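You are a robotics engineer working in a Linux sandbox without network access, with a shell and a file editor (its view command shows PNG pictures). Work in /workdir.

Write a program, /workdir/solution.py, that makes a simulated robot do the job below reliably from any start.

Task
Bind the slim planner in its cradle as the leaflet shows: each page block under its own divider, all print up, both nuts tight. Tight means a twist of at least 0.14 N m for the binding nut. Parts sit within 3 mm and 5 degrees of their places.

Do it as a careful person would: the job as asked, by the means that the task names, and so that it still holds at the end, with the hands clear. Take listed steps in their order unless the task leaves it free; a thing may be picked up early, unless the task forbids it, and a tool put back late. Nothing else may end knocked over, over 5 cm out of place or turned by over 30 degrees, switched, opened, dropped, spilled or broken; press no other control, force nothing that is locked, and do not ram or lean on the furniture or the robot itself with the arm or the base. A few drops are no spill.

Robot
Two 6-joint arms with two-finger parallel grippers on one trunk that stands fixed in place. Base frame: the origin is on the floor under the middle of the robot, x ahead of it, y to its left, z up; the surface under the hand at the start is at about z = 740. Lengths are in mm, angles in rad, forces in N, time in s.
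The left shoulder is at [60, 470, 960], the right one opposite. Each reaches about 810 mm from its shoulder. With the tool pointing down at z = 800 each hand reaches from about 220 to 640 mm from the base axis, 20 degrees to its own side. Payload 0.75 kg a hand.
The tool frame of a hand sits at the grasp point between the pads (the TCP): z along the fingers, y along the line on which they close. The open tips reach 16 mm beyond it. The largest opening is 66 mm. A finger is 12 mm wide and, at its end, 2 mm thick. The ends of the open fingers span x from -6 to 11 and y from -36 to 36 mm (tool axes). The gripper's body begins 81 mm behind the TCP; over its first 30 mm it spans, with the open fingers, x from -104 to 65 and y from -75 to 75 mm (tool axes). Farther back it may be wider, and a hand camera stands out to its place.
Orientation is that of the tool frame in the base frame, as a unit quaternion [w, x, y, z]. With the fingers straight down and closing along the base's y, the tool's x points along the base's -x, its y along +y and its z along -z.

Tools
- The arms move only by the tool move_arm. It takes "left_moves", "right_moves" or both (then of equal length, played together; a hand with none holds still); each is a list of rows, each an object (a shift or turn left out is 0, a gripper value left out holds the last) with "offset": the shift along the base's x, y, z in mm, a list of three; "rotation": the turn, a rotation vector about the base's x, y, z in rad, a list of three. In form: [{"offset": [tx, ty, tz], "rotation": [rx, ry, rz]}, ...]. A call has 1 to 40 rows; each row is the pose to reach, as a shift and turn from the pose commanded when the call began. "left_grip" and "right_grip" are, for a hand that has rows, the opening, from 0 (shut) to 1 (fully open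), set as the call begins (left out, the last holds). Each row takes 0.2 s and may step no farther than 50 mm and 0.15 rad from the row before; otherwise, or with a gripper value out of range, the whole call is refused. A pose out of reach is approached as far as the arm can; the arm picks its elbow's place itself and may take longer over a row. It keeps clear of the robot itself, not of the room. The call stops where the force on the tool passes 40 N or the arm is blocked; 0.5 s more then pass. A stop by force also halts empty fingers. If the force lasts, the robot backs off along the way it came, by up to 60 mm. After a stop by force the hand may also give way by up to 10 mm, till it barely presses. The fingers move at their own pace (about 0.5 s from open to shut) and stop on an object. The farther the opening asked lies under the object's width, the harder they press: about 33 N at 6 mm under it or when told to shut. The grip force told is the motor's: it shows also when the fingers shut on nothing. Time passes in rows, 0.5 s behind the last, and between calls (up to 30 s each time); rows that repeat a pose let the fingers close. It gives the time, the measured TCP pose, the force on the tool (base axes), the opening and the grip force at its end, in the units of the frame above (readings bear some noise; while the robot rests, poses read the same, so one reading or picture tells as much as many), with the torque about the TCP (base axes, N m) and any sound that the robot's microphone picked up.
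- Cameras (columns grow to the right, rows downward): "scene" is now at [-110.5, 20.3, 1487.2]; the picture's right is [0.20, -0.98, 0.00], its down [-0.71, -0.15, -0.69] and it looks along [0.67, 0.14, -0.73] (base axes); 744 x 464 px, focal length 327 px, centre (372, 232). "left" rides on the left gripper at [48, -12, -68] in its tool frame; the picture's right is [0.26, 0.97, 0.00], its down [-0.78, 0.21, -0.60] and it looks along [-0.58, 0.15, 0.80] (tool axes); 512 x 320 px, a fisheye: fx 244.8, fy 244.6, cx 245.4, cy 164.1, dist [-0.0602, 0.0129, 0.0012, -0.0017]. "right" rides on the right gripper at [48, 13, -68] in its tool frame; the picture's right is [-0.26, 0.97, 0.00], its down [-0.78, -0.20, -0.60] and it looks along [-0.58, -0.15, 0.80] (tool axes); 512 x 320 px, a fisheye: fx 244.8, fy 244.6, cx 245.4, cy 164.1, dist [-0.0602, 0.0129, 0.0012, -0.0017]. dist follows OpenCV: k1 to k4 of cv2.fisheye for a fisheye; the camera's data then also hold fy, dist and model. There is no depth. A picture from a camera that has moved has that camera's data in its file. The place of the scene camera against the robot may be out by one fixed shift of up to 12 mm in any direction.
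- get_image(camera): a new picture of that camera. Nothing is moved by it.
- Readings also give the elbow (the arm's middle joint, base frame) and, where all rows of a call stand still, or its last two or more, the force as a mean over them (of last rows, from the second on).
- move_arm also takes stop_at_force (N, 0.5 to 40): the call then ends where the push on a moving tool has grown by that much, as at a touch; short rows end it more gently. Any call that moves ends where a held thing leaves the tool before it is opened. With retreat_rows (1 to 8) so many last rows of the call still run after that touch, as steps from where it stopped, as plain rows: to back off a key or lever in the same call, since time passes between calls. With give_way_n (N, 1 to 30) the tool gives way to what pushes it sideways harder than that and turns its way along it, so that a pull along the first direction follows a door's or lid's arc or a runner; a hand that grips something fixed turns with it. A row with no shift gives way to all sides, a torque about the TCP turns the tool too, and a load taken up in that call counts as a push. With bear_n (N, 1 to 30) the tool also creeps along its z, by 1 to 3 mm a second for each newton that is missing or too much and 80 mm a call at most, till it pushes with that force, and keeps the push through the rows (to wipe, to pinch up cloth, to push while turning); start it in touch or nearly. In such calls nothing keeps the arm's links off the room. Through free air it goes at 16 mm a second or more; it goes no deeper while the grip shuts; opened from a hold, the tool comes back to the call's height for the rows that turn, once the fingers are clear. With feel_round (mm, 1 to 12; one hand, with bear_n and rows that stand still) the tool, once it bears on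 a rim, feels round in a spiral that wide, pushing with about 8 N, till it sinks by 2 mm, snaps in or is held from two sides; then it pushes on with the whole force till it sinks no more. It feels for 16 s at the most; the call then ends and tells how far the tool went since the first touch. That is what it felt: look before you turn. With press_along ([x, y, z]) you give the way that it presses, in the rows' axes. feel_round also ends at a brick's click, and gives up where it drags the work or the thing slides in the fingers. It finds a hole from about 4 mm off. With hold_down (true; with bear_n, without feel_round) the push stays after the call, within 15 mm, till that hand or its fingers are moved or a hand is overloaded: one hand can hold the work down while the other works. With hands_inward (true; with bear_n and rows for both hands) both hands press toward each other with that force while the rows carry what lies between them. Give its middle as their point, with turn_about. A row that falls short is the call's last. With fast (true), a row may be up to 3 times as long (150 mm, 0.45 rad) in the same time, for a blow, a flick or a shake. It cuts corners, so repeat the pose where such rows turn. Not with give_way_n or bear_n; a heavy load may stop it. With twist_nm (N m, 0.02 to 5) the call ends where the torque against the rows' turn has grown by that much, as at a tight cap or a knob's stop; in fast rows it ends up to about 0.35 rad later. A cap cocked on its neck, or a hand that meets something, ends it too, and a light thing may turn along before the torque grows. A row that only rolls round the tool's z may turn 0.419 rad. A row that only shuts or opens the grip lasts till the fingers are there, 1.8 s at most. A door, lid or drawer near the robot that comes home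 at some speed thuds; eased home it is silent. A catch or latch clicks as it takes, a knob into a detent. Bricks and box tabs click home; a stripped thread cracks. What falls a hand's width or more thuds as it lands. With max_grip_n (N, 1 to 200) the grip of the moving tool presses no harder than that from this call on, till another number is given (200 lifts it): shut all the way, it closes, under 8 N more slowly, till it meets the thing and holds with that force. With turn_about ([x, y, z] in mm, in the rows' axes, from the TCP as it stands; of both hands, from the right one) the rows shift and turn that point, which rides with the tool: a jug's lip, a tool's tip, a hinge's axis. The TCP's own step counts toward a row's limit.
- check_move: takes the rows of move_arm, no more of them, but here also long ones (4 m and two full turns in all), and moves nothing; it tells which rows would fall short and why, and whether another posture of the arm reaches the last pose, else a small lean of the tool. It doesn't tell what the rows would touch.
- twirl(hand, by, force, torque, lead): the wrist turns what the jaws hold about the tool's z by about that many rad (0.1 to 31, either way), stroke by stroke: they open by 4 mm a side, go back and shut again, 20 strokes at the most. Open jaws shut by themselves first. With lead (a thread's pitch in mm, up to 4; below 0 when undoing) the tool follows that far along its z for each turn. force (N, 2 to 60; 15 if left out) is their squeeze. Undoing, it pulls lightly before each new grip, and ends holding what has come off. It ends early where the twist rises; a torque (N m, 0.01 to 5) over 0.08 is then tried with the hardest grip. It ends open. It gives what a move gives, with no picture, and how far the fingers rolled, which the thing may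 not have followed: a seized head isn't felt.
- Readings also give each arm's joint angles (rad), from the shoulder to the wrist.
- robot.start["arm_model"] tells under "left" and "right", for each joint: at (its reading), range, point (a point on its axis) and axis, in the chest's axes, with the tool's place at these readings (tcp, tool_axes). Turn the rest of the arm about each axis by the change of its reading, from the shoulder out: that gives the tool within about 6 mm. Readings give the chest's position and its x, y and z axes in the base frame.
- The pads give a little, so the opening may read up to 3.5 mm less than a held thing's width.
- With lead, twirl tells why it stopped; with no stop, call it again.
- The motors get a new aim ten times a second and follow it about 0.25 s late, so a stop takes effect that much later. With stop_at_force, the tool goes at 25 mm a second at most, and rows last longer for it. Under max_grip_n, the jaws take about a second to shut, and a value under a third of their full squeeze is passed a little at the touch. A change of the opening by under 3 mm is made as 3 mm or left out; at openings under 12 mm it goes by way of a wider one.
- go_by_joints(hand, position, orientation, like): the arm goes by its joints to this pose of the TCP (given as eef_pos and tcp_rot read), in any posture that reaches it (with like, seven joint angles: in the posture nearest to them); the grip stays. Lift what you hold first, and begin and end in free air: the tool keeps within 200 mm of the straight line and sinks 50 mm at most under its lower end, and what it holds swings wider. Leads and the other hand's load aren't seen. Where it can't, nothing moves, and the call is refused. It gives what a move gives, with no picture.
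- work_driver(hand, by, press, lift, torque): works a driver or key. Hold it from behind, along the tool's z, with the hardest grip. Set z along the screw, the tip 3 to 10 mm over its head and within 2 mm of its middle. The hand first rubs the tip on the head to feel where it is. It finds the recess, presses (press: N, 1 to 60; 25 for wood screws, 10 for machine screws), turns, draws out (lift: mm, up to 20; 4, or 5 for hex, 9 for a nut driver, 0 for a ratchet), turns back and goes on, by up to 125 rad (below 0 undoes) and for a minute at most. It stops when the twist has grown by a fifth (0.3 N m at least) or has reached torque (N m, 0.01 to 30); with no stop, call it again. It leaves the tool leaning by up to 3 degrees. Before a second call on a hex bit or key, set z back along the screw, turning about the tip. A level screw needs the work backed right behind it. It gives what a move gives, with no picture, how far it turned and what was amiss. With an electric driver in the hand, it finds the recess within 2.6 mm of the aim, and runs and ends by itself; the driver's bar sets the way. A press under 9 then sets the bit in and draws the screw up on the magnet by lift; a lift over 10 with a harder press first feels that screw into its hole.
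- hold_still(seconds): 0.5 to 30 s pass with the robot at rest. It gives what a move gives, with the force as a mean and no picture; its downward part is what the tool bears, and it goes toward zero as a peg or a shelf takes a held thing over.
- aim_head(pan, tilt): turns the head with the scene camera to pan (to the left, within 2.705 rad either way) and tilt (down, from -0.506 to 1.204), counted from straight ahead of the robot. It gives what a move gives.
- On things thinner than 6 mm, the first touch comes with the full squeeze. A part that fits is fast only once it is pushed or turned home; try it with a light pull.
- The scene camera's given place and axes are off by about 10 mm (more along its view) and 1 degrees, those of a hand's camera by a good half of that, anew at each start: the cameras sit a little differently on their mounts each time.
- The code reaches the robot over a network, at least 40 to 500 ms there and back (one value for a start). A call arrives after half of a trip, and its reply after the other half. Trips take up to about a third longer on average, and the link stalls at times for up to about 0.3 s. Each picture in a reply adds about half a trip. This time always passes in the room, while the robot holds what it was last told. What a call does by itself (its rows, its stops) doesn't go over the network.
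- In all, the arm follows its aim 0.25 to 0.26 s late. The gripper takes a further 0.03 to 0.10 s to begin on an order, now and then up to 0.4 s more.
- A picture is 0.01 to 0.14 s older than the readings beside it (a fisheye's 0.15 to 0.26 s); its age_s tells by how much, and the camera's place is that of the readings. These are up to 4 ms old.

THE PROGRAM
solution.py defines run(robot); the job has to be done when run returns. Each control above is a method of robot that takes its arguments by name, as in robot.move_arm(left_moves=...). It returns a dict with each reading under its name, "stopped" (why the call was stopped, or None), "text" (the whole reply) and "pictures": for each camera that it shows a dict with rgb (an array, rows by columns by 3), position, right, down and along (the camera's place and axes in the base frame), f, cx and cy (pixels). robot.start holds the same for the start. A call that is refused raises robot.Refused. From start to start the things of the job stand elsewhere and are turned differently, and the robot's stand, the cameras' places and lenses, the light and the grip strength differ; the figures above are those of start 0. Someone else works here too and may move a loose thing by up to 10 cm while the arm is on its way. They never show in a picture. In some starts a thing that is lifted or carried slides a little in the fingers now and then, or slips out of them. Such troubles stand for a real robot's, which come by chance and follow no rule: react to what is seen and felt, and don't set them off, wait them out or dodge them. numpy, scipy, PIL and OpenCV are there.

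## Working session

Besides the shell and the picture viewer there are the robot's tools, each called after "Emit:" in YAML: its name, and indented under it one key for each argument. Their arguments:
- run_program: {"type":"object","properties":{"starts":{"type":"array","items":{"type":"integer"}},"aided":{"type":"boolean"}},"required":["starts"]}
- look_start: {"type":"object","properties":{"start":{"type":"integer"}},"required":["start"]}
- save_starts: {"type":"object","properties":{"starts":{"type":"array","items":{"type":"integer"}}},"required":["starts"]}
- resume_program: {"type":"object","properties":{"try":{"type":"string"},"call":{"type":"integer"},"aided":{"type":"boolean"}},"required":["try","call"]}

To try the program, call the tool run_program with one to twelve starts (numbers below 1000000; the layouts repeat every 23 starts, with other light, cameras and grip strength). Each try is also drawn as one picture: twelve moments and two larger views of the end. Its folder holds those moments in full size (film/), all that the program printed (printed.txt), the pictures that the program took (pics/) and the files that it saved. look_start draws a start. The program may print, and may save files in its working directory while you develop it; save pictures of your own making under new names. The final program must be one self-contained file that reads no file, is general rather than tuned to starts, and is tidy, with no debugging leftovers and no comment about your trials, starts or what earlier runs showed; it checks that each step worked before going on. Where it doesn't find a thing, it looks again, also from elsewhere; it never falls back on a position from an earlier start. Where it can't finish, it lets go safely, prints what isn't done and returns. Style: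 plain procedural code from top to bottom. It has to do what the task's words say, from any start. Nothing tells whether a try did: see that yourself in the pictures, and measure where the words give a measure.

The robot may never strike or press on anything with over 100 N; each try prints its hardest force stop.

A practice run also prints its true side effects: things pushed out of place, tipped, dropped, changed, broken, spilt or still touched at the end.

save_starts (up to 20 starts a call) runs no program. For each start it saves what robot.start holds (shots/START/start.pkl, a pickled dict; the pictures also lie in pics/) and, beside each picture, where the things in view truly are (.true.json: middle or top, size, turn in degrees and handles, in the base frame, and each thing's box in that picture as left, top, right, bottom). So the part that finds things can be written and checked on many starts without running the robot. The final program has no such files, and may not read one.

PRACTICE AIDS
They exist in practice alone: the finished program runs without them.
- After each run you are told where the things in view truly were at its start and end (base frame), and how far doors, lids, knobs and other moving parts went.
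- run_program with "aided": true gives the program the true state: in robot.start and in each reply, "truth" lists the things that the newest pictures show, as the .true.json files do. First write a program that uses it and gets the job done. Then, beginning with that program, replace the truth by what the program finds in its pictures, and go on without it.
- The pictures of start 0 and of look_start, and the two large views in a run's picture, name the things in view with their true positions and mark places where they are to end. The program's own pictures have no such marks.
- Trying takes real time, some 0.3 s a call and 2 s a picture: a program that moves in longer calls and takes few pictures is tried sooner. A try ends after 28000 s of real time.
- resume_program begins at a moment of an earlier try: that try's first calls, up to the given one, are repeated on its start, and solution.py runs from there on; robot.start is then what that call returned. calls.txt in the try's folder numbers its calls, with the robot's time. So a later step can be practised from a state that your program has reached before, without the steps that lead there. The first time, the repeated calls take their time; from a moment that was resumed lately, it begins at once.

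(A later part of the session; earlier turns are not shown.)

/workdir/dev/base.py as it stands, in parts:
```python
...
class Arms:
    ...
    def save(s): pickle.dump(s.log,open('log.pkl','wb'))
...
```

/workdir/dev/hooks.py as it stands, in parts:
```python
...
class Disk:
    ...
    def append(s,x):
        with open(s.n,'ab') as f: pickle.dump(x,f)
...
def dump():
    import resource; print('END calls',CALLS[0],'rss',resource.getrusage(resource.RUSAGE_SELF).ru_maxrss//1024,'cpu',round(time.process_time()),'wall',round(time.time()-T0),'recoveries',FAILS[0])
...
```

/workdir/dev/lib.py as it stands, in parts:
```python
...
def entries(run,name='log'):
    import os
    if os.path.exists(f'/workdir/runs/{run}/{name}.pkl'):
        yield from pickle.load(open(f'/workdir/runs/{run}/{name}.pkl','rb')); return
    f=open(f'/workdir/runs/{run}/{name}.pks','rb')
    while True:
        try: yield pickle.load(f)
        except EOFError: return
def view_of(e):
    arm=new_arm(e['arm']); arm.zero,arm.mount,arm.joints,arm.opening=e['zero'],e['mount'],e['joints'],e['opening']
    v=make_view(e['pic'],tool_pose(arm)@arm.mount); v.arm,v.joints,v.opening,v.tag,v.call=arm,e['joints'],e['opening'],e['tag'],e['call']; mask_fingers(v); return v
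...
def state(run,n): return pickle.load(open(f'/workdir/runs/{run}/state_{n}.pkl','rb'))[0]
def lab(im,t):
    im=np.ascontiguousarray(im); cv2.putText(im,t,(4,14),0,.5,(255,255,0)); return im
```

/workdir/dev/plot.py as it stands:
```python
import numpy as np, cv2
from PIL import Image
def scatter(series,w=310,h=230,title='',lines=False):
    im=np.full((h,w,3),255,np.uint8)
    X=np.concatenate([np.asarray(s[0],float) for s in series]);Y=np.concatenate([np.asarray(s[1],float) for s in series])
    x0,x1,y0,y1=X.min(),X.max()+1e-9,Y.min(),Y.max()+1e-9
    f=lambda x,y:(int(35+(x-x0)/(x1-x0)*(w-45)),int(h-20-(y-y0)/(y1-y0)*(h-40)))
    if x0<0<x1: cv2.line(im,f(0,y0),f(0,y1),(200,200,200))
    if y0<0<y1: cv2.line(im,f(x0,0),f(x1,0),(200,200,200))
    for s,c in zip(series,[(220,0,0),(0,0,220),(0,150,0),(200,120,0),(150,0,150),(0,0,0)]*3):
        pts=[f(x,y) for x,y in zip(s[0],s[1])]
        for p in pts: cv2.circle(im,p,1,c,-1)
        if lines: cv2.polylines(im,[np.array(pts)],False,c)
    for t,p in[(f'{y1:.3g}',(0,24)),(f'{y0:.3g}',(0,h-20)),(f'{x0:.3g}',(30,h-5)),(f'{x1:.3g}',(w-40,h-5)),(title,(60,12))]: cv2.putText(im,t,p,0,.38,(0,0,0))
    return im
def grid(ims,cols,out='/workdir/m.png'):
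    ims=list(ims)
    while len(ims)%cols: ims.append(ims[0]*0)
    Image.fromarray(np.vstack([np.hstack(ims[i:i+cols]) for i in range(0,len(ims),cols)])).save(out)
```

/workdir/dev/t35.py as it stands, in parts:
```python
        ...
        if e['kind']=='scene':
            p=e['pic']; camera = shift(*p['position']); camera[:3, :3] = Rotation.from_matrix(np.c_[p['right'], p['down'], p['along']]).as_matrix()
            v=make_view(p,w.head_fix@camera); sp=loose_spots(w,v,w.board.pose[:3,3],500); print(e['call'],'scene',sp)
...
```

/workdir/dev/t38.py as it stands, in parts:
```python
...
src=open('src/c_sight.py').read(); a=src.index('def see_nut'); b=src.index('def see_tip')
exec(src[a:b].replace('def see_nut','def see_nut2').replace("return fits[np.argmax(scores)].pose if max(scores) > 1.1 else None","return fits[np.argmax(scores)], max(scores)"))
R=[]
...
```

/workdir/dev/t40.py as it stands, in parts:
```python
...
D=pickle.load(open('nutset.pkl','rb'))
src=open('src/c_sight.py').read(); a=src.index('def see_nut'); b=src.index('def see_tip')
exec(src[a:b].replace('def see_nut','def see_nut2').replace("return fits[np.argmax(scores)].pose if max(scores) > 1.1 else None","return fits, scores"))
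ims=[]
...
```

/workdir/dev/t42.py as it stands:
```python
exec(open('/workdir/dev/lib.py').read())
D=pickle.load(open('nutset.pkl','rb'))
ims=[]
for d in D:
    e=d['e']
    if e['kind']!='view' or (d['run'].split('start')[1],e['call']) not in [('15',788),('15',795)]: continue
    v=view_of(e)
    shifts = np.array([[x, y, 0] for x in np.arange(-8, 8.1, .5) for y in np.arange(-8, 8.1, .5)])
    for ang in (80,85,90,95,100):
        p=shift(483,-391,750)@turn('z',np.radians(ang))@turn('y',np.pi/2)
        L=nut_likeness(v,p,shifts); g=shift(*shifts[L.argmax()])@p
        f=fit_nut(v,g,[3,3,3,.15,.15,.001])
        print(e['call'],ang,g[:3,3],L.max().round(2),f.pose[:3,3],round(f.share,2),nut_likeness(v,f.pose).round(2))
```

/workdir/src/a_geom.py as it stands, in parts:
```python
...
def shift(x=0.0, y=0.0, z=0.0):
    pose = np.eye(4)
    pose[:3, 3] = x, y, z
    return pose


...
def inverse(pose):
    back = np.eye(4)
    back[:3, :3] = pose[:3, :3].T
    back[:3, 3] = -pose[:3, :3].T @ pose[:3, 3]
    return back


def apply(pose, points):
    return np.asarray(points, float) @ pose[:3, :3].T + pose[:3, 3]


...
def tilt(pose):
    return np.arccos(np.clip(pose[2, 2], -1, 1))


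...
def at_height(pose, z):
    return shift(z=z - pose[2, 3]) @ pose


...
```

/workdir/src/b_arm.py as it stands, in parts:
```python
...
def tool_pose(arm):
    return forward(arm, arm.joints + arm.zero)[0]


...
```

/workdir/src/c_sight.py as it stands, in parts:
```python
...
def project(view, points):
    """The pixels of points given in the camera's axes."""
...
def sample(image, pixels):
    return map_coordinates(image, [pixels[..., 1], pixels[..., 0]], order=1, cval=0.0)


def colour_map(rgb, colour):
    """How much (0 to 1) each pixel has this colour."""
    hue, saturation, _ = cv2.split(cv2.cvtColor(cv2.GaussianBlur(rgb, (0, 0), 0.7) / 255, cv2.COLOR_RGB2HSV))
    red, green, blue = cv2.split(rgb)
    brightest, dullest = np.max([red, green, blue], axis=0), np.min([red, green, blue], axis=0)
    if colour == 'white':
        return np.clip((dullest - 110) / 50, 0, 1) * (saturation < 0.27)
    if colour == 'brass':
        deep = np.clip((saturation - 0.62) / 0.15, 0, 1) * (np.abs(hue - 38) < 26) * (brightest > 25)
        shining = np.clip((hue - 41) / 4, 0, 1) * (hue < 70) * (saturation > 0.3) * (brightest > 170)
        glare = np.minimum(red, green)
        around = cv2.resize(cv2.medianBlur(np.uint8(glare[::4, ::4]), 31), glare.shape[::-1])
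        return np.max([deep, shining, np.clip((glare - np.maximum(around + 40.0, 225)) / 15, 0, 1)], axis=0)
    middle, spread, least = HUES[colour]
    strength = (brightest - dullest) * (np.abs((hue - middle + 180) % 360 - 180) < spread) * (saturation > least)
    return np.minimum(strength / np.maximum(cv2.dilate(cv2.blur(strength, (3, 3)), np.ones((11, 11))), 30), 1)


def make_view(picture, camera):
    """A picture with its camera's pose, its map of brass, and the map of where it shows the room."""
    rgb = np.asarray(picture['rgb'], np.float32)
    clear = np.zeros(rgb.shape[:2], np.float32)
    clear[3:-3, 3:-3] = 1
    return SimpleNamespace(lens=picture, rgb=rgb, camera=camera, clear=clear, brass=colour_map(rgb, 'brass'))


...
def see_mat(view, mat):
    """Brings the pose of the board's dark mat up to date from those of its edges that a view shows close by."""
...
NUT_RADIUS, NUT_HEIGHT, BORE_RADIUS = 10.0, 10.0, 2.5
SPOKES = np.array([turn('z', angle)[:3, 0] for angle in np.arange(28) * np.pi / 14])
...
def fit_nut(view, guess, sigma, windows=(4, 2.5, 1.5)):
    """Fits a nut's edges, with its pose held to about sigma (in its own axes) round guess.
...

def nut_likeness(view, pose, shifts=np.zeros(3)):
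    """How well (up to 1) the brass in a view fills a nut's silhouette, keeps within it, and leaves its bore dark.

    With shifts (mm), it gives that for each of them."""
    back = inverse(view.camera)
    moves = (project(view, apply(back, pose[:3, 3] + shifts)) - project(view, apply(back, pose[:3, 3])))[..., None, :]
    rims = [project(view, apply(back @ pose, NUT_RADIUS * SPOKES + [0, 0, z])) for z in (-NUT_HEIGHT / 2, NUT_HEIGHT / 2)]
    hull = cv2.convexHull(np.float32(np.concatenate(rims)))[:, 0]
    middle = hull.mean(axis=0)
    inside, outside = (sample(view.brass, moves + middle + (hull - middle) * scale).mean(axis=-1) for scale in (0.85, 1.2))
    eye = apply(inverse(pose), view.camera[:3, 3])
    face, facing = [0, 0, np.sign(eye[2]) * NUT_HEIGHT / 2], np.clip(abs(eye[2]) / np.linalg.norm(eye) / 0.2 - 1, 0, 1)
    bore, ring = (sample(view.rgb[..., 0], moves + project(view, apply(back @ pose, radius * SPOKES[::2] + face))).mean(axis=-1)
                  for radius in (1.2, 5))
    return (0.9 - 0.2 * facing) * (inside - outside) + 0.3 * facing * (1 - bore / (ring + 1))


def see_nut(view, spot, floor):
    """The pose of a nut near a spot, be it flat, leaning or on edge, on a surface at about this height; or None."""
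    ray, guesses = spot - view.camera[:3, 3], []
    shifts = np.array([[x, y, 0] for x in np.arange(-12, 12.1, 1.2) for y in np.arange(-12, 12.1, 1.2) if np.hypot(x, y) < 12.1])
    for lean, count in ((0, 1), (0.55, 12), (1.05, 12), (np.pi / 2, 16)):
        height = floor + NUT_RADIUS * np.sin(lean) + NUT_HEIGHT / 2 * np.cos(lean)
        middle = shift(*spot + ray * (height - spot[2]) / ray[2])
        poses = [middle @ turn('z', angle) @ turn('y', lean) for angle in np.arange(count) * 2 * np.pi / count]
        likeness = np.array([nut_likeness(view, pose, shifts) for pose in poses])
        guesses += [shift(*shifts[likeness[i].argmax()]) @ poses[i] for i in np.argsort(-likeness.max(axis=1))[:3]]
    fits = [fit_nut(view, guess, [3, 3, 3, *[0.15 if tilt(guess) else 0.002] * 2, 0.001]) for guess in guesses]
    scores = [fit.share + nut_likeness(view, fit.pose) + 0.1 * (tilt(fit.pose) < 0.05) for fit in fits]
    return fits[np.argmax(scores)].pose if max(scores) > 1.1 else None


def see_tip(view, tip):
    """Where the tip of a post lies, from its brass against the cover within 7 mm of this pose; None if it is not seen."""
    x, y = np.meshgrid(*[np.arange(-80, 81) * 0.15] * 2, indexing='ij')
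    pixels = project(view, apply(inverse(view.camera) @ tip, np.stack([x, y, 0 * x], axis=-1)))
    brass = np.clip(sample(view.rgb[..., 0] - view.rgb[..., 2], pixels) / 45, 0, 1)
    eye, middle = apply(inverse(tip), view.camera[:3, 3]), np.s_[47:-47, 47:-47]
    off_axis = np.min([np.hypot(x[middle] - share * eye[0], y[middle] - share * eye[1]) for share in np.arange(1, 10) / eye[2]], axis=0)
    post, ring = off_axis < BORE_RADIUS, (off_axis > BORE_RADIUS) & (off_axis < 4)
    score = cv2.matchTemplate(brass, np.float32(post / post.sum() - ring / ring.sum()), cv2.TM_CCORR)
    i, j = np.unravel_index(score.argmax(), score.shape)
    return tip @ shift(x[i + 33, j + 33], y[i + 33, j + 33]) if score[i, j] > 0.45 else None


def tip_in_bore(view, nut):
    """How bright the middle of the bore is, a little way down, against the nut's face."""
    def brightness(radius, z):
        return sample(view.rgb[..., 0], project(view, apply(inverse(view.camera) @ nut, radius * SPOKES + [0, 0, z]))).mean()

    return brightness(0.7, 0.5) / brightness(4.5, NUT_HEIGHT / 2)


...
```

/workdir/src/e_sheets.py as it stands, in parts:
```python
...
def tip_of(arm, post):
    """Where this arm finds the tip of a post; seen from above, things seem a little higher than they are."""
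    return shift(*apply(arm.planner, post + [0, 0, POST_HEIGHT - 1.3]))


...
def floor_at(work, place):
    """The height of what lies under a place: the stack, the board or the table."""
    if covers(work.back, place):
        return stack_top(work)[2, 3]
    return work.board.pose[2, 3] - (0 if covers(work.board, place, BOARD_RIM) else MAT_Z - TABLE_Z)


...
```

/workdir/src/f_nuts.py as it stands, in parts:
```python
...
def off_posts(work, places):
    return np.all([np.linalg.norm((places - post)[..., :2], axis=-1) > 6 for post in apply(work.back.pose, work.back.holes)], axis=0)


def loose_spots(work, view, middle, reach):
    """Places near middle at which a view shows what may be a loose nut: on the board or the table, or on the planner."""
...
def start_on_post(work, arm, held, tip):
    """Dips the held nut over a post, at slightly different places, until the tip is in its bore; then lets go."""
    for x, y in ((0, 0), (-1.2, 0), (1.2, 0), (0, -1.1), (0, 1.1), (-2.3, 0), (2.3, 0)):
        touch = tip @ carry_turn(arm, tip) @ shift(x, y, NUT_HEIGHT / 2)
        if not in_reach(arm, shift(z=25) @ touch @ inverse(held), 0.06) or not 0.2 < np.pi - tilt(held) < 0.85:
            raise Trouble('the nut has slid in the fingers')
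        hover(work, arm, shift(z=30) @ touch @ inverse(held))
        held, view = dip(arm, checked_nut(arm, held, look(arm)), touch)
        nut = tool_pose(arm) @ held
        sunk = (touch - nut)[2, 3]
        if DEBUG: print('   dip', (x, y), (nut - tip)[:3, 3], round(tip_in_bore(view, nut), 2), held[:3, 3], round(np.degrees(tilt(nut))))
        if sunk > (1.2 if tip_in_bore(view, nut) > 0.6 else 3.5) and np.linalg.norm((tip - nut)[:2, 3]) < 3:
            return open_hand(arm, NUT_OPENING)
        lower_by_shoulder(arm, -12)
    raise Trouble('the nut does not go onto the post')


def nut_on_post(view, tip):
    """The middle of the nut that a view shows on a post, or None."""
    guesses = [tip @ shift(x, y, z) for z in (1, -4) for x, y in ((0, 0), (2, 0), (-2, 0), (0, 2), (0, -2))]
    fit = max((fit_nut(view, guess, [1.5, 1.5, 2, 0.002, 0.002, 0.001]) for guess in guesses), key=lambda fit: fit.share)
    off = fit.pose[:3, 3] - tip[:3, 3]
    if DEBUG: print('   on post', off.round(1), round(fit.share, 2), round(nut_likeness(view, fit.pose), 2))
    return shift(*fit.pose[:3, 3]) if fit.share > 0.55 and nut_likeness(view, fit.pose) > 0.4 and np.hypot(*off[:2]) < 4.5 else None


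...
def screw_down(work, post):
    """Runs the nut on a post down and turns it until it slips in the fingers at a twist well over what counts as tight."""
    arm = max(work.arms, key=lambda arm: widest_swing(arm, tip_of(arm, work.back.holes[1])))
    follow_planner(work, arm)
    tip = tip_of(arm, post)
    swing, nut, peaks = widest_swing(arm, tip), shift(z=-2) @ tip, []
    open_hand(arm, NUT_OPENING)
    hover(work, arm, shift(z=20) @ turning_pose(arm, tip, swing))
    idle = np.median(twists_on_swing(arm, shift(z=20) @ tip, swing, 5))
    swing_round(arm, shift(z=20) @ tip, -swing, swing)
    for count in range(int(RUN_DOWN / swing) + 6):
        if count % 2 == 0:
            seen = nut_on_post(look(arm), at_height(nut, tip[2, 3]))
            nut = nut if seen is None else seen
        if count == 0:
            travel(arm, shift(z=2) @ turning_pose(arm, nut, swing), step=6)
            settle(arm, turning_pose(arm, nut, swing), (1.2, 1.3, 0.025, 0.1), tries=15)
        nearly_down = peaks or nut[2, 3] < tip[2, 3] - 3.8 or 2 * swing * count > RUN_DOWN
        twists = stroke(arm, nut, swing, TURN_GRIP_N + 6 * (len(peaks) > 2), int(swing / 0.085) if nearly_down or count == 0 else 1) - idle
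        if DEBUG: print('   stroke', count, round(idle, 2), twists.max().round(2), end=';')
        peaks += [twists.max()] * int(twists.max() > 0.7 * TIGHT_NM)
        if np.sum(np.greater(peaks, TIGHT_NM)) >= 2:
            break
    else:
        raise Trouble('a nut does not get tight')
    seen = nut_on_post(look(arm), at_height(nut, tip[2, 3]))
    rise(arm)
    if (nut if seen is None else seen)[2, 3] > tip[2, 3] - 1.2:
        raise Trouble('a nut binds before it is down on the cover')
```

```bash
cd /workdir && python3 - <<'E'
p='src/c_sight.py'; s=open(p).read()
s=s.replace("""* (hue < 70) * (saturation > 0.3) * (brightest > 170)""","""* (hue < 70) * np.clip((saturation - 0.36) / 0.14, 0, 1) * (brightest > 170)""")
open(p,'w').write(s)
E
python3 dev/t42.py | awk 'NR%5==3'
cat > dev/t43.py <<'E'
exec(open('/workdir/dev/lib.py').read())
D=pickle.load(open('nutset.pkl','rb'))
src=open('src/c_sight.py').read(); a=src.index('def see_nut'); b=src.index('def see_tip')
exec(src[a:b].replace('def see_nut','def see_nut2').replace("return fits[np.argmax(scores)].pose if max(scores) > 1.1 else None","return fits[np.argmax(scores)], max(scores)"))
R=[]; part=int(sys.argv[1])
for d in D[part::2]:
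    e=d['e']; w=state(d['run'],d['state'])
    if e['kind']!='view':
        p=e['pic']; camera = shift(*p['position']); camera[:3, :3] = Rotation.from_matrix(np.c_[p['right'], p['down'], p['along']]).as_matrix()
        v=make_view(p,w.head_fix@camera); sp=loose_spots(w,v,w.board.pose[:3,3],500)
        print(d['run'],e['call'],[int(min(np.hypot(*(s[:2]-c[:2])) for c,t in d['nuts'])) for s in sp]); continue
    v=view_of(e); see_mat(v,w.board)
    for spot in loose_spots(w,v,v.camera[:3,3],110):
        fit,sc=max((see_nut2(v,spot,fl) for fl in dict.fromkeys(floor_at(w, spot + [x, y, 0]) for x, y in ((0, 0), (8, -8), (-8, 8), (8, 8)))),key=lambda r:r[1])
        if not off_posts(w,fit.pose[:3,3]): continue
        dist=min(np.hypot(*(fit.pose[:2,3]-c[:2])) for c,t in d['nuts'])
        u=project(v,apply(inverse(v.camera),fit.pose[:3,3])).astype(int); u=np.clip(u,40,[472,280])
        R.append((sc,fit.share,dist,np.degrees(tilt(fit.pose)),d['run'][-2:].strip('t'),e['call'],np.hstack([v.rgb[u[1]-40:u[1]+40,u[0]-40:u[0]+40],np.dstack([v.brass[u[1]-40:u[1]+40,u[0]-40:u[0]+40]*255]*3)]).astype(np.uint8),fit.pose[:3,3]))
pickle.dump(R,open(f'r38_{part}.pkl','wb'))
E
cat > dev/t44.py <<'E'
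exec(open('/workdir/dev/lib.py').read())
R=sum((pickle.load(open(f'r38_{p}.pkl','rb')) for p in(0,1)),[])
T=[r for r in R if r[2]<9]; F=[r for r in R if r[2]>=9 and r[0]<1.85]
print(len(T),len(F)); print(np.percentile([r[0] for r in T],[0,5,10,25,50,100]))
T.sort(key=lambda r:r[0]); F.sort(key=lambda r:-r[0])
ims=[lab(cv2.resize(r[6],(216,108)),f'{r[4]}/{r[5]} {r[0]:.2f} {r[1]:.2f} t{r[3]:.0f}') for r in T[:21]+F[:21]]
ims+=[ims[0]*0]*(-len(ims)%7)
Image.fromarray(np.vstack([np.hstack(ims[i:i+7]) for i in range(0,len(ims),7)])).save('m.png')
E
export OMP_NUM_THREADS=1; (python3 dev/t43.py 0 > o0.txt & python3 dev/t43.py 1 > o1.txt; wait); cat o0.txt o1.txt | tr '\n' ';'; python3 dev/t44.py
```

```text
788 90 [ 482.5 -388.   750. ] 0.32 [ 481.98 -389.34  746.52] 0.83 0.27
795 90 [ 483. -391.  750.] 0.32 [ 483.28 -389.8   747.3 ] 0.74 0.29
036_start1 647 [5, 16, 80, 630];036_start1 702 [16, 80, 629, 630, 352];036_start13 613 [7, 14, 195, 252, 304, 276];039_start10 741 [8, 161, 93, 122, 249];039_start14 714 [17, 403];039_start15 625 [12, 4, 307, 436, 326, 307];039_start15 739 [4, 310, 437, 438, 324, 329];039_start18 628 [8, 10, 121, 77];039_start18 698 [10, 123, 63, 77, 290];039_start19 630 [9, 1, 643, 643];039_start4 667 [4, 13, 33, 34];039_start4 741 [13, 35, 34, 347];039_start7 645 [9, 9, 202];039_start7 695 [9, 202, 259];039_start8 619 [4, 6];039_start8 681 [7, 80, 78, 76, 262];039_start9 684 [12, 15, 86, 162];039_start9 744 [16, 88, 161, 339, 334];036_start13 713 [15, 195, 252, 219, 284, 299];036_start3 602 [120, 15];036_start3 657 [15, 366];036_start5 648 [13, 3, 343, 324];036_start5 731 [73, 338, 343, 323];036_start6 644 [19, 17, 688, 292];036_start6 703 [18, 686, 291, 253, 418];039_start10 624 [8, 6, 161, 119];039_start12 667 [10, 14, 357];039_start12 770 [14, 392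];039_start14 624 [6, 17];039_start19 767 [0, 364];109 73
[1.   1.36 1.57 1.71 1.96 2.08]
```

View /workdir/m.png

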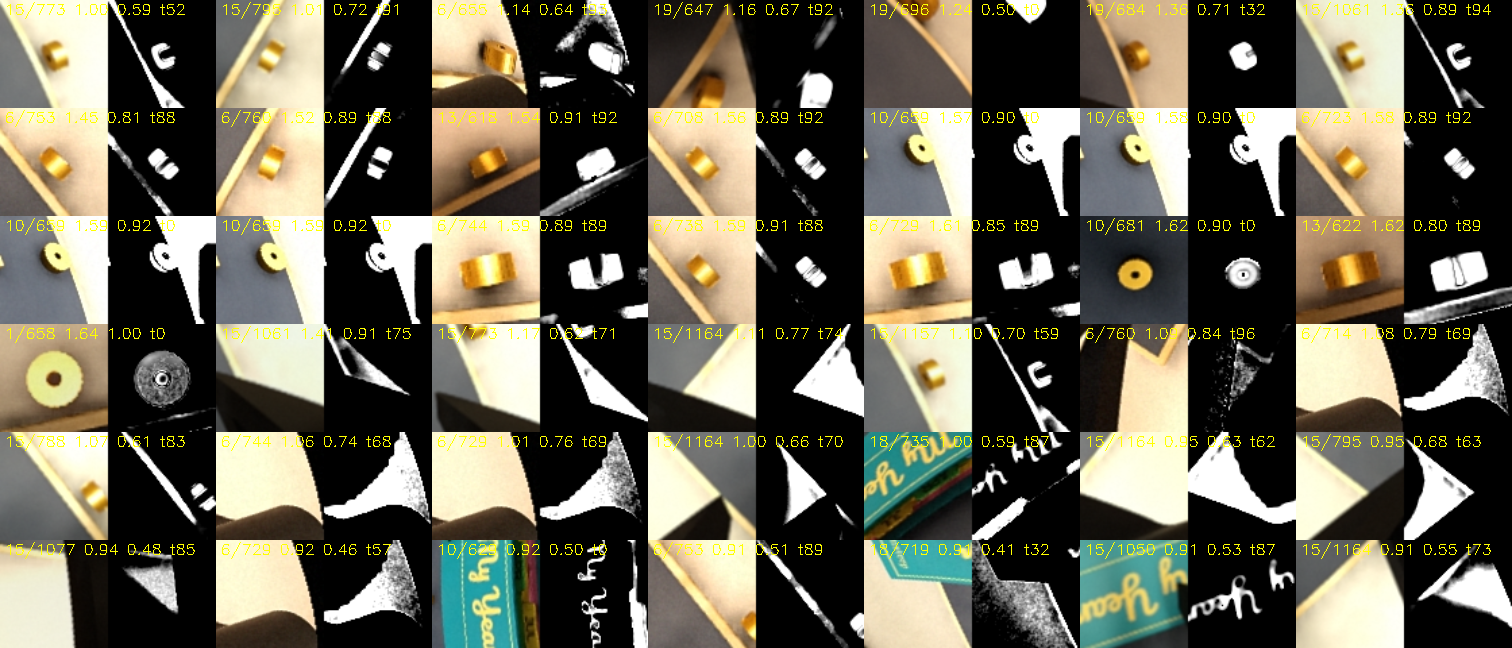

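```bash
cd /workdir && python3 - <<'E'
p='src/c_sight.py'; s=open(p).read()
s=s.replace("np.clip((saturation - 0.36) / 0.14, 0, 1)","np.clip((saturation - 0.3) / 0.1, 0, 1)")
s=s.replace("""        glare = np.minimum(red, green)
        around = cv2.resize(cv2.medianBlur(np.uint8(glare[::4, ::4]), 31), glare.shape[::-1])
        return np.max([deep, shining, np.clip((glare - np.maximum(around + 40.0, 225)) / 15, 0, 1)], axis=0)
""","""        glare = np.clip((np.minimum(red, green) - 225) / 15, 0, 1)
        _, patch, extent, _ = cv2.connectedComponentsWithStats(np.uint8(glare > 0))
        return np.max([deep, shining, glare * (extent[:, 2:4].max(axis=1) < 80)[patch]], axis=0)
""")
s=s.replace("""    rims = [project(view, apply(back @ pose, NUT_RADIUS * SPOKES + [0, 0, z])) for z in (-NUT_HEIGHT / 2, NUT_HEIGHT / 2)]
    hull = cv2.convexHull(np.float32(np.concatenate(rims)))[:, 0]
    middle = hull.mean(axis=0)
    inside, outside = (sample(view.brass, moves + middle + (hull - middle) * scale).mean(axis=-1) for scale in (0.85, 1.2))
""","""    inside, outside = (sample(view.brass, moves + silhouette(view, pose, margin)).mean(axis=-1) for margin in (-1.6, 2.0))
""")
s=s.replace("""def nut_likeness(""","""def silhouette(view, pose, margin):
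    \"\"\"Evenly spread pixels on the silhouette of a nut that is larger by margin all round.\"\"\"
    rims = [(NUT_RADIUS + margin) * SPOKES + [0, 0, face * (NUT_HEIGHT / 2 + margin)] for face in (-1, 1)]
    hull = cv2.convexHull(np.float32(project(view, apply(inverse(view.camera) @ pose, np.concatenate(rims)))))[:, 0]
    way = np.r_[0, np.cumsum(np.linalg.norm(np.roll(hull, -1, axis=0) - hull, axis=1))]
    return np.transpose([np.interp(np.arange(28) / 28 * way[-1], way[:-1], axis, period=way[-1]) for axis in hull.T])


def nut_likeness(""")
open(p,'w').write(s)
E
export OMP_NUM_THREADS=1; time (python3 dev/t43.py 0 > o0.txt & python3 dev/t43.py 1 > o1.txt; wait); cat o0.txt o1.txt | tr '\n' ';'; python3 dev/t44.py
```

```text
036_start1 647 [5, 16, 80, 630, 341, 337];036_start1 702 [16, 80, 629, 630, 352, 341, 337];036_start13 613 [7, 14, 140, 140, 276, 303];039_start10 741 [8, 45, 161, 93, 249];039_start14 714 [17, 403, 395];039_start15 625 [4, 12, 188, 587, 307, 326];039_start15 739 [4, 437, 585, 190, 324, 327, 307];039_start18 628 [8, 10, 121, 77, 304];039_start18 698 [10, 123, 63, 77, 304, 290, 281];039_start19 630 [9, 1, 643, 643, 345];039_start4 667 [4, 13, 174, 34, 355];039_start4 741 [13, 35, 34, 173, 357, 347];039_start7 645 [9, 9, 202];039_start7 695 [9, 202, 259];039_start8 619 [4, 6];039_start8 681 [7, 80, 78, 76, 262];039_start9 684 [12, 15, 86, 162, 333];039_start9 744 [16, 88, 161, 47, 334, 332, 312];036_start13 713 [15, 49, 138, 66, 284, 299, 276];036_start3 602 [120, 15, 362];036_start3 657 [15, 366, 362];036_start5 648 [13, 3, 344, 324];036_start5 731 [73, 338, 345, 323];036_start6 644 [18, 17, 688, 141, 385];036_start6 703 [18, 686, 675, 139, 384, 418, 379];039_start10 624 [8, 6, 161, 119];039_start12 667 [10, 14, 357];039_start12 770 [14, 392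, 357];039_start14 624 [6, 17, 395];039_start19 767 [0, 364, 371];113 83
[1.15 1.41 1.68 1.79 1.98 2.08]
real	0m35.093s
user	1m3.906s
sys	0m0.905s
```

View /workdir/m.png

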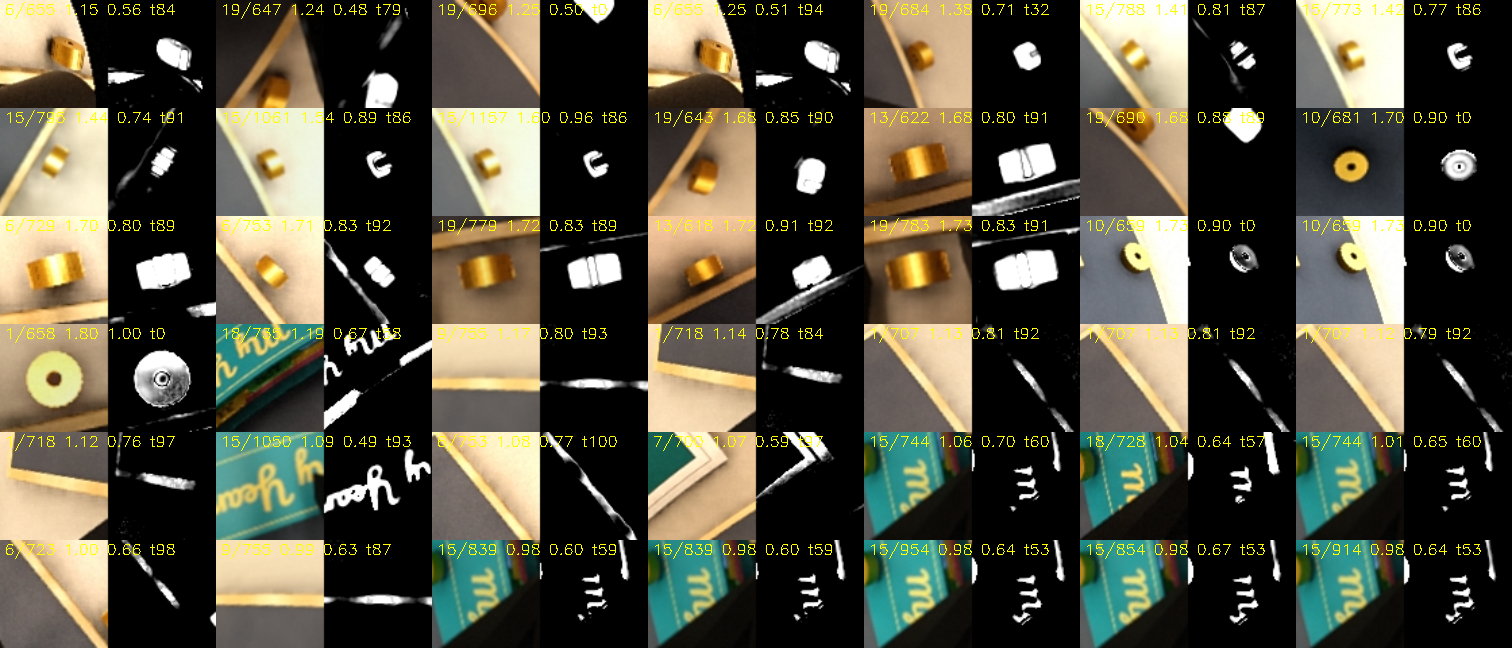

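```bash
cd /workdir && sed -i 's/if max(scores) > 1.1 else None/if max(scores) > 1.28 else None/' src/c_sight.py && cat > dev/t45.py <<'E'
exec(open('/workdir/dev/lib.py').read())
import os
part=int(sys.argv[1])
for run in sorted(r for r in os.listdir('runs') if r[:3]=='039')[part::2]:
    sts=sorted(int(f.split('_')[-1][:-4]) for f in glob.glob(f'runs/{run}/state_*.pkl'))
    out={}
    for e in entries(run):
        if e['kind']=='view' and e['tag'] in('screw_down','put_nut_on') :
            st=max(c for c in sts if c<=e['call']); w=state(run,st); v=view_of(e); arm=[a for a in w.arms if a.name==e['arm']][0]
            t=tool_pose(v.arm); tip=min((tip_of(arm,p) for p in w.back.holes),key=lambda p:np.linalg.norm(p[:3,3]-t[:3,3]))
            if np.linalg.norm((tip-t)[:2,3])>30: continue
            guesses = [tip @ shift(x, y, z) for z in (1, -4) for x, y in ((0, 0), (2, 0), (-2, 0), (0, 2), (0, -2))]
            fit = max((fit_nut(v, guess, [1.5, 1.5, 2, 0.002, 0.002, 0.001]) for guess in guesses), key=lambda fit: fit.share)
            out.setdefault((st,e['tag']),[]).append(np.r_[(fit.pose-tip)[:3,3],fit.share,nut_likeness(v,fit.pose)])
    print(run)
    for k,o in out.items():
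        o=np.array(o)
        if k[1]=='put_nut_on': print('  ',k,' '.join(f'{r[3]:.2f}/{r[4]:.2f}' for r in o))
        else: print('  ',k,len(o),'share',np.percentile(o[:,3],[0,50]),'like',np.percentile(o[:,4],[0,50]),'x',o[::2,0].round(1),'y',o[::2,1].round(1))
E
export OMP_NUM_THREADS=1; time (python3 dev/t45.py 0 > o0.txt & python3 dev/t45.py 1 > o1.txt; wait); cat o0.txt o1.txt | cut -c1-250
```

```text
039_start10
   (615, 'put_nut_on') 0.31/-0.77
   (731, 'put_nut_on') 0.93/0.78 0.29/-0.61
   (1067, 'put_nut_on') 0.93/0.77
   (1067, 'screw_down') 13 share [0.32 0.92] like [0.06 0.47] x [-0.6  0.5  0.6  1.5  2.   2.1  2.2] y [-0.6 -1.1 -1.3 -2.3 -2.3 -2.8 -2.4]
   (1198, 'put_nut_on') 1.00/0.71
   (1198, 'screw_down') 2 share [0.85 0.86] like [0.38 0.44] x [2.2] y [-2.7]
   (1245, 'screw_down') 10 share [0.24 0.28] like [-0.06  0.26] x [-0.8 -0.8  0.2  1.8 -1.9] y [-0.9 -2.4  0.6 -1.2  0.9]
   (1394, 'screw_down') 3 share [0.25 0.37] like [-0.06  0.02] x [-0.5  0.3] y [1.3 2. ]
039_start14
   (615, 'put_nut_on') 0.33/-0.48
   (704, 'put_nut_on') 1.00/0.77 0.33/-0.62
   (751, 'put_nut_on') 1.00/0.79
   (751, 'screw_down') 14 share [0.66 0.8 ] like [0.55 0.71] x [0.9 0.9 1.4 0.8 1.8 1.4 2.1] y [ 0.8  0.3 -0.3  0.4  0.2  0.2 -0.4]
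   (893, 'screw_down') 10 share [0.73 0.78] like [0.56 0.73] x [1.9 0.8 1.  1.7 1.7] y [ 0.9  0.1 -0.3  1.3  0.7]
   (1068, 'screw_down') 2 share [0.8  0.81] like [0.51 0.54] x [1.7] y [0.1]
039_start16
039_start18
   (619, 'put_nut_on') 0.33/-1.08
   (688, 'put_nut_on') 0.98/0.76 0.33/-0.62
   (1028, 'put_nut_on') 1.00/0.78
   (1028, 'screw_down') 14 share [0.75 0.9 ] like [0.64 0.71] x [ 1.1 -0.5 -0.2  0.8  0.5  0.9  1.5] y [ 0.9  0.8  0.1 -0.5  1.1  0.1 -0.4]
   (1203, 'screw_down') 10 share [0.8  0.92] like [0.64 0.78] x [1.  1.5 1.8 2.  1.7] y [ 0.6 -0.5 -0.7 -0.7 -0.7]
   (1365, 'screw_down') 2 share [0.83 0.84] like [0.5  0.56] x [2.1] y [-1.5]
039_start4
   (658, 'put_nut_on') 0.26/-0.62
   (731, 'put_nut_on') 1.00/0.78 0.33/-0.52
   (795, 'put_nut_on') 1.00/0.75
   (795, 'screw_down') 15 share [0.25 0.4 ] like [0.02 0.2 ] x [ 0.  -0.4 -0.1  1.5  1.2  1.5 -0.  -0.8] y [-0.3 -0.1 -1.4 -2.9 -1.6  0.2  2.4  2. ]
   (942, 'screw_down') 10 share [0.25 0.27] like [-0.03  0.13] x [-1.   3.2  0.8  0.6 -0.1] y [-1.6  0.2 -1.2  0.8 -0.6]
   (1104, 'screw_down') 2 share [0.78 0.81] like [0.48 0.54] x [-0.8] y [-1.5]
039_start8
   (610, 'put_nut_on') 0.26/-1.35
   (671, 'put_nut_on') 1.00/0.79 0.26/-1.41
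   (742, 'put_nut_on') 1.00/0.79
   (742, 'screw_down') 14 share [0.73 0.85] like [0.6  0.75] x [-0.6 -1.2 -1.4 -0.5 -0.9  0.3 -0. ] y [-0.5  0.4 -0.1  0.3  0.1  0.1 -0. ]
   (881, 'screw_down') 10 share [0.81 0.95] like [0.61 0.79] x [-0.3 -0.8 -0.9 -0.5  0.8] y [-0.5 -1.6 -1.8 -1.8 -1.7]
   (1029, 'screw_down') 2 share [0.7  0.81] like [0.52 0.55] x [0.4] y [-1.2]
039_start12
   (658, 'put_nut_on') 0.31/-0.60
   (760, 'put_nut_on') 1.00/0.78 0.31/-0.90
   (818, 'put_nut_on') 0.95/0.76
   (818, 'screw_down') 14 share [0.73 0.86] like [0.6  0.74] x [-0.1 -0.2 -0.5  0.   0.6  0.7  1.3] y [-0.6  0.2 -0.5 -0.9 -0.7 -1.4 -1.2]
   (943, 'screw_down') 10 share [0.78 0.87] like [0.6  0.76] x [1.3 0.6 1.1 1.9 1.6] y [-0.7 -1.9 -2.  -2.2 -1.5]
   (1120, 'screw_down') 2 share [0.67 0.78] like [0.52 0.55] x [0.1] y [-1.3]
039_start15
   (616, 'put_nut_on') 0.36/-0.36
   (729, 'put_nut_on') 1.00/0.76 0.33/-0.40 0.33/-0.45 0.38/-0.37 0.38/-0.37 0.36/-0.39 0.33/-0.35
039_start17
039_start19
   (621, 'put_nut_on') 0.31/-0.34 0.33/-0.85
   (757, 'put_nut_on') 1.00/0.78 0.26/-1.26 0.26/-0.91
   (876, 'put_nut_on') 1.00/0.79
   (876, 'screw_down') 14 share [0.71 0.9 ] like [0.53 0.73] x [-0.9  0.5  0.4  0.6  0.6  0.9  0.4] y [ 0.1 -0.4 -0.6 -0.6 -0.6 -1.  -1.1]
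   (1031, 'screw_down') 10 share [0.2  0.52] like [0.06 0.51] x [ 0.1  1.5  2.6 -1.2 -1.4] y [-0.3 -1.5 -2.3 -2.9 -1.6]
   (1197, 'screw_down') 3 share [0.17 0.35] like [0.11 0.17] x [ 0.4 -0.4] y [2.3 2.6]
039_start7
   (636, 'put_nut_on') 0.26/-0.93
   (685, 'put_nut_on') 1.00/0.77 0.31/-0.76
   (749, 'put_nut_on') 0.95/0.78
   (749, 'screw_down') 14 share [0.62 0.88] like [0.57 0.72] x [-0.4  0.5  0.5  1.3  1.5  1.7  1.7] y [-1.5 -1.2 -1.  -1.3 -1.7 -1.1 -1.6]
   (889, 'screw_down') 10 share [0.77 0.87] like [0.57 0.75] x [ 0.4 -0.2 -0.4  0.2 -0.2] y [-1.2 -1.6 -1.4 -1.1 -0.9]
   (1224, 'screw_down') 4 share [0.78 0.81] like [0.58 0.59] x [0.8 2.6] y [-1.7 -0.8]
039_start9
   (675, 'put_nut_on') 0.31/-0.33
   (734, 'put_nut_on') 0.95/0.61 0.36/-0.97
   (784, 'put_nut_on') 1.00/0.76
   (784, 'screw_down') 14 share [0.83 0.88] like [0.45 0.71] x [ 0.  -0.1  0.4 -0.3  0.6  0.1  0.8] y [ 0.2  0.3 -0.6 -0.4 -1.   0.2  0.3]
   (922, 'screw_down') 10 share [0.73 0.89] like [0.59 0.75] x [-0.2 -0.5 -0.5 -0.2  0.4] y [ 0.2 -0.3 -0.2  0.6  1.1]
   (1087, 'screw_down') 2 share [0.85 0.86] like [0.52 0.56] x [-0.] y [-0.6]
real	0m23.298s
user	0m41.641s
sys	0m0.849s
```

```bash
cd /workdir && python3 - <<'E'
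p='src/f_nuts.py'; s=open(p).read()
s=s.replace("""            nut = nut if seen is None else seen
        if count == 0:""","""            if seen is not None:
                nut = seen if count == 0 or np.linalg.norm((seen - nut)[:2, 3]) > 3 else at_height(nut, seen[2, 3])
        if count == 0:""")
s=s.replace("nut_likeness(view, fit.pose) > 0.4 and","nut_likeness(view, fit.pose) > 0.3 and")
open(p,'w').write(s)
E
for r in runs/039_start* runs/036_start{1,3,5,6,13}; do echo $r; grep -h -E "dip|STATE.*nut|Trying" $r/trace.txt | cut -c1-150; done 2>/dev/null | grep -v "^runs.*XX" | head -120
```

```text
runs/039_start10
STATE 615 (1260s) nut 50.0
   dip (0, 0) [-0.17 -0.73  2.45] 1.0 [ 2.28  0.39 13.7 ] 1
STATE 731 (1473s) nut -50.0
   dip (0, 0) [ 0.03 -0.28  2.45] 1.0 [ 1.09  0.27 14.27] 1
[1186] Trying again: the left arm did not get through: stopped in row 1 (left hand): the held thing left the tool; the commanded pose is now the measu
STATE 1191 (3209s) nut 50.0
runs/039_start12
[535] Trying again: the blue divider has slid in the fingers.
STATE 658 (1407s) nut 50.0
   dip (0, 0) [0.99 0.86 6.09] 0.16 [ 2.01  0.19 14.  ] 1
   dip (-1.2, 0) [-0.77 -1.36  2.89] 1.0 [ 2.41  0.28 13.44] 2
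STATE 760 (1617s) nut -50.0
   dip (0, 0) [-0.03 -0.26  2.71] 1.0 [ 2.16  0.21 14.34] 0
runs/039_start14
STATE 615 (1331s) nut 50.0
   dip (0, 0) [0.26 0.08 1.08] 0.99 [ 1.43  0.18 14.88] 1
STATE 704 (1480s) nut -50.0
   dip (0, 0) [-0.45 -0.53  1.47] 1.0 [ 1.14  0.14 11.37] 0
runs/039_start15
STATE 616 (1404s) nut 50.0
   dip (0, 0) [ 0.2  -0.08  4.16] 0.98 [ 0.98  0.38 14.73] 0
   dip (-1.2, 0) [-0.42 -0.54  4.07] 0.98 [ 1.22  0.42 14.8 ] 1
   dip (1.2, 0) [3.59 2.3  5.32] 0.11 [ 0.68 -0.16 17.01] 0
   dip (0, -1.1) [ 1.69 -0.42  5.1 ] 0.64 [-0.18 -0.3  18.13] 0
   dip (0, 1.1) [-0.21 -0.68  3.48] 0.98 [ 1.42  0.29 15.04] 1
STATE 729 (1732s) nut -50.0
[804] Trying again: no grip reaches a nut.
[935] Trying again: a nut does not stay in place.
[1077] Trying again: no grip reaches a nut.
[1343] Trying again: no grip reaches a nut.
[1455] Trying again: no grip reaches a nut.
runs/039_start16
[266] Trying again: the left arm did not get through: stopped in row 5 (left hand): the held thing left the tool; the commanded pose is now the measur
[329] Trying again: the left arm did not get through: stopped in row 2 (left hand): the held thing left the tool; the commanded pose is now the measur
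[363] Trying again: no grip reaches the yellow block.
[368] Trying again: no grip reaches the yellow block.
[373] Trying again: no grip reaches the yellow block.
runs/039_start17
[235] Trying again: the left arm did not get through: stopped in row 2 (left hand): the held thing left the tool; the commanded pose is now the measur
[355] Trying again: no grip reaches the pink divider.
[359] Trying again: no grip reaches the pink divider.
[364] Trying again: no grip reaches the pink divider.
[368] Trying again: no grip reaches the pink divider.
runs/039_start18
STATE 619 (1245s) nut 50.0
   dip (0, 0) [ 0.12 -0.25  2.54] 1.0 [ 1.89  0.27 14.39] 0
STATE 688 (1373s) nut -50.0
   dip (0, 0) [ 0.27 -0.04  2.69] 1.0 [ 3.    0.22 13.66] 0
runs/039_start19
STATE 621 (1266s) nut 50.0
   dip (0, 0) [0.92 1.04 7.64] 0.13 [ 2.59  0.16 15.64] 0
   dip (-1.2, 0) [-0.79 -1.34  3.71] 0.99 [ 2.78  0.35 15.16] 0
STATE 757 (1542s) nut -50.0
   dip (0, 0) [ 0.28 -0.39  2.81] 0.98 [ 1.15  0.23 15.31] 1
runs/039_start4
STATE 658 (1396s) nut 50.0
   dip (0, 0) [-0.5   0.38  1.57] 1.0 [-0.75  0.18 13.96] 2
STATE 731 (1542s) nut -50.0
   dip (0, 0) [-0.52 -0.78  2.41] 1.0 [ 0.71  0.26 13.94] 1
runs/039_start7
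[439] Trying again: the blue block slipped out.
STATE 636 (1283s) nut 50.0
   dip (0, 0) [0.3  0.23 1.6 ] 1.0 [ 2.33  0.49 11.88] 1
STATE 685 (1370s) nut -50.0
   dip (0, 0) [-0.01 -0.55  2.34] 1.0 [ 0.9   0.49 13.07] 1
runs/039_start8
STATE 610 (1193s) nut 50.0
   dip (0, 0) [-0.21 -0.53  2.52] 1.0 [ 1.28  0.53 17.18] 1
STATE 671 (1305s) nut -50.0
   dip (0, 0) [ 0.24 -0.61  2.52] 1.0 [ 1.98  0.47 13.44] 1
runs/039_start9
[485] Trying again: the left arm did not get through: stopped in row 5 (left hand): the held thing left the tool; the commanded pose is now the measur
STATE 675 (1375s) nut 50.0
   dip (0, 0) [ 0.21 -0.1   3.06] 0.99 [ 2.59  0.47 14.4 ] 0
STATE 734 (1487s) nut -50.0
   dip (0, 0) [ 0.23 -0.62  3.78] 1.0 [ 2.95  0.61 12.73] 0
runs/036_start1
runs/036_start3
runs/036_start5
runs/036_start6
runs/036_start13
```

```bash
cd /workdir && python3 - <<'E'
p='src/f_nuts.py'; s=open(p).read()
s=s.replace("if sunk > (1.2 if tip_in_bore(view, nut) > 0.6 else 3.5) and","if sunk > np.interp(tip_in_bore(view, nut), (0.4, 0.9), (3.5, 0.2)) and")
open(p,'w').write(s)
E
cat runs/039_start*/trace.txt | grep -c "start_on_posts True"; for r in runs/039_start* runs/036_start*; do grep -H -B3 -A2 -E "start_on_posts False" $r/trace.txt | cut -c6-170; done | head -120
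```

```text
93
039_start12/trace.txt-STATE 505 (1108s) blue divider
039_start12/trace.txt-  [513] approach left tip [ 6.  -5.5] rest None
039_start12/trace.txt-  [532] start_on_posts slid [-0.7  0.   2.9  7.6 -2.9  0.5] open 49.7
039_start12/trace.txt:  [532] start_on_posts False [-0.3  0.5 -3.1  8.8 -2.4 -0.4]
039_start12/trace.txt-[535] Trying again: the blue divider has slid in the fingers.
039_start12/trace.txt-   on stack blue divider [ 0.  2.  0. -0.] 0.26 0.85   [555] see_planner [-0.56  1.12 -1.48  0.    0.   -0.15]
039_start16/trace.txt-   on stack yellow block [12. -6.  0. -0.] 0.09 0.71   [284] see_planner [ 4.06 -0.9   6.26  0.    0.    0.55]
039_start16/trace.txt-  [293] approach left tip [ 6.  -9.5] rest None
039_start16/trace.txt-  [318] start_on_posts slid [-0.5 -0.5  2.   4.7 -0.9  0.7] open 50.4
039_start16/trace.txt:  [318] start_on_posts False [ 0.9 -1.   0.5  6.4 -1.2  0.2]
039_start16/trace.txt-[329] Trying again: the left arm did not get through: stopped in row 2 (left hand): the held thing left the tool; the commanded pose is now the
039_start16/trace.txt-   on stack yellow block [10. -6.  0.  0.] 0.51 0.3   [349] see_planner None
039_start7/trace.txt-  [580] lay_down 
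039_start7/trace.txt-  [588] approach right tip [ 6.  -5.5] rest None
039_start7/trace.txt-  [607] start_on_posts slid [-0.5 -0.1  0.3  1.   2.7 -0.1] open 59.3
039_start7/trace.txt:  [607] start_on_posts False [-1.4 -0.9 -4.7  0.2  3.6  0.1]
039_start7/trace.txt-  [625] start_on_posts True [-1.5 -1.2 -7.7 -0.4  0.6 -0.1]
039_start7/trace.txt-   on stack front cover [0. 0. 0. 0.] 0.71 0.0    touch -1.8grep: runs/036_start1/trace.txt: No such file or directory
grep: runs/036_start11/trace.txt: No such file or directory
grep: runs/036_start13/trace.txt: No such file or directory
grep: runs/036_start15/trace.txt: No such file or directory
grep: runs/036_start19/trace.txt: No such file or directory
grep: runs/036_start2/trace.txt: No such file or directory
grep: runs/036_start3/trace.txt: No such file or directory
grep: runs/036_start4/trace.txt: No such file or directory
grep: runs/036_start5/trace.txt: No such file or directory
grep: runs/036_start6/trace.txt: No such file or directory
```

```bash
cd /workdir && sed -n '/STATE 221/,$p' runs/039_start16/trace.txt | cut -c1-200; sed -n '/STATE 173/,$p' runs/039_start17/trace.txt | cut -c1-200; cat dev/mv.py
```

```text
STATE 221 (430s) yellow block
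  [231] approach left tip [-6.  -9.5] rest [486. 303.  -0.]
  [249] lay_down 
  [259] approach left tip [ 6.  -9.5] rest None
[266] Trying again: the left arm did not get through: stopped in row 5 (left hand): the held thing left the tool; the commanded pose is now the measured one.
   on stack yellow block [12. -6.  0. -0.] 0.09 0.71   [284] see_planner [ 4.06 -0.9   6.26  0.    0.    0.55]
  [293] approach left tip [ 6.  -9.5] rest None
  [318] start_on_posts slid [-0.5 -0.5  2.   4.7 -0.9  0.7] open 50.4
  [318] start_on_posts False [ 0.9 -1.   0.5  6.4 -1.2  0.2]
[329] Trying again: the left arm did not get through: stopped in row 2 (left hand): the held thing left the tool; the commanded pose is now the measured one.
   on stack yellow block [10. -6.  0.  0.] 0.51 0.3   [349] see_planner None
  [363] relocate [493.46   2.3  803.6   60.55   0.04  -0.05]
[363] Trying again: no grip reaches the yellow block.
[368] Trying again: no grip reaches the yellow block.
[373] Trying again: no grip reaches the yellow block.
[378] ABORT no grip reaches the yellow block
END calls 378 rss 221 cpu 32 wall 714 recoveries 6
STATE 173 (325s) pink divider
  [181] approach left tip [ 6.  -5.5] rest None
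[235] Trying again: the left arm did not get through: stopped in row 2 (left hand): the held thing left the tool; the commanded pose is now the measured one.
While letting go: the left arm did not get through: stopped in row 3 (left hand): the held thing left the tool; the commanded pose is now the measured one.
   on stack pink divider [-12.   2.   0.  -0.] 0.63 0.18   [250] see_planner None
  [284] relocate [485.28   2.4  775.54   0.98  -0.4  179.74]
  [320] relocate [465.32   2.8  775.28   0.39   0.26 179.65]
  [355] relocate [469.1    2.35 770.09   0.     0.   179.75]
[355] Trying again: no grip reaches the pink divider.
[359] Trying again: no grip reaches the pink divider.
[364] Trying again: no grip reaches the pink divider.
[368] Trying again: no grip reaches the pink divider.
[373] ABORT no grip reaches the pink divider
END calls 373 rss 221 cpu 39 wall 727 recoveries 6
exec(open('/workdir/dev/lib.py').read())
import os
run,name,a,b=sys.argv[1],sys.argv[2],int(sys.argv[3]),int(sys.argv[4])
sts=sorted(int(f.split('_')[-1][:-4]) for f in glob.glob(f'/workdir/runs/{run}/state_*.pkl') if f.split('_')[-1][:-4].isdigit())
w=state(run,sts[0]); arm=[x for x in w.arms if x.name==name][0]
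for m in entries(run,'moves'):
    if a<=m['call']<=b:
        r=m['reply']; take_reading(arm,r); t=tool_pose(arm); f=apply(t,FINGER_TIP)
        print(m['call'],m['tag'][:12],r['time_s'],'tip',f.round(1),'head %.1f roll %.1f pitch %.1f'%(np.degrees(heading(t)),np.degrees(np.arcsin(t[2,1])),np.degrees(np.arcsin(t[2,0]))),'F',r[name+'_wrist_force'],'T',r[name+'_wrist_torque'],r[name+'_grip_width'],r['stopped'] or '')
print(arm.planner[:3,3],np.degrees(heading(arm.planner)))
```

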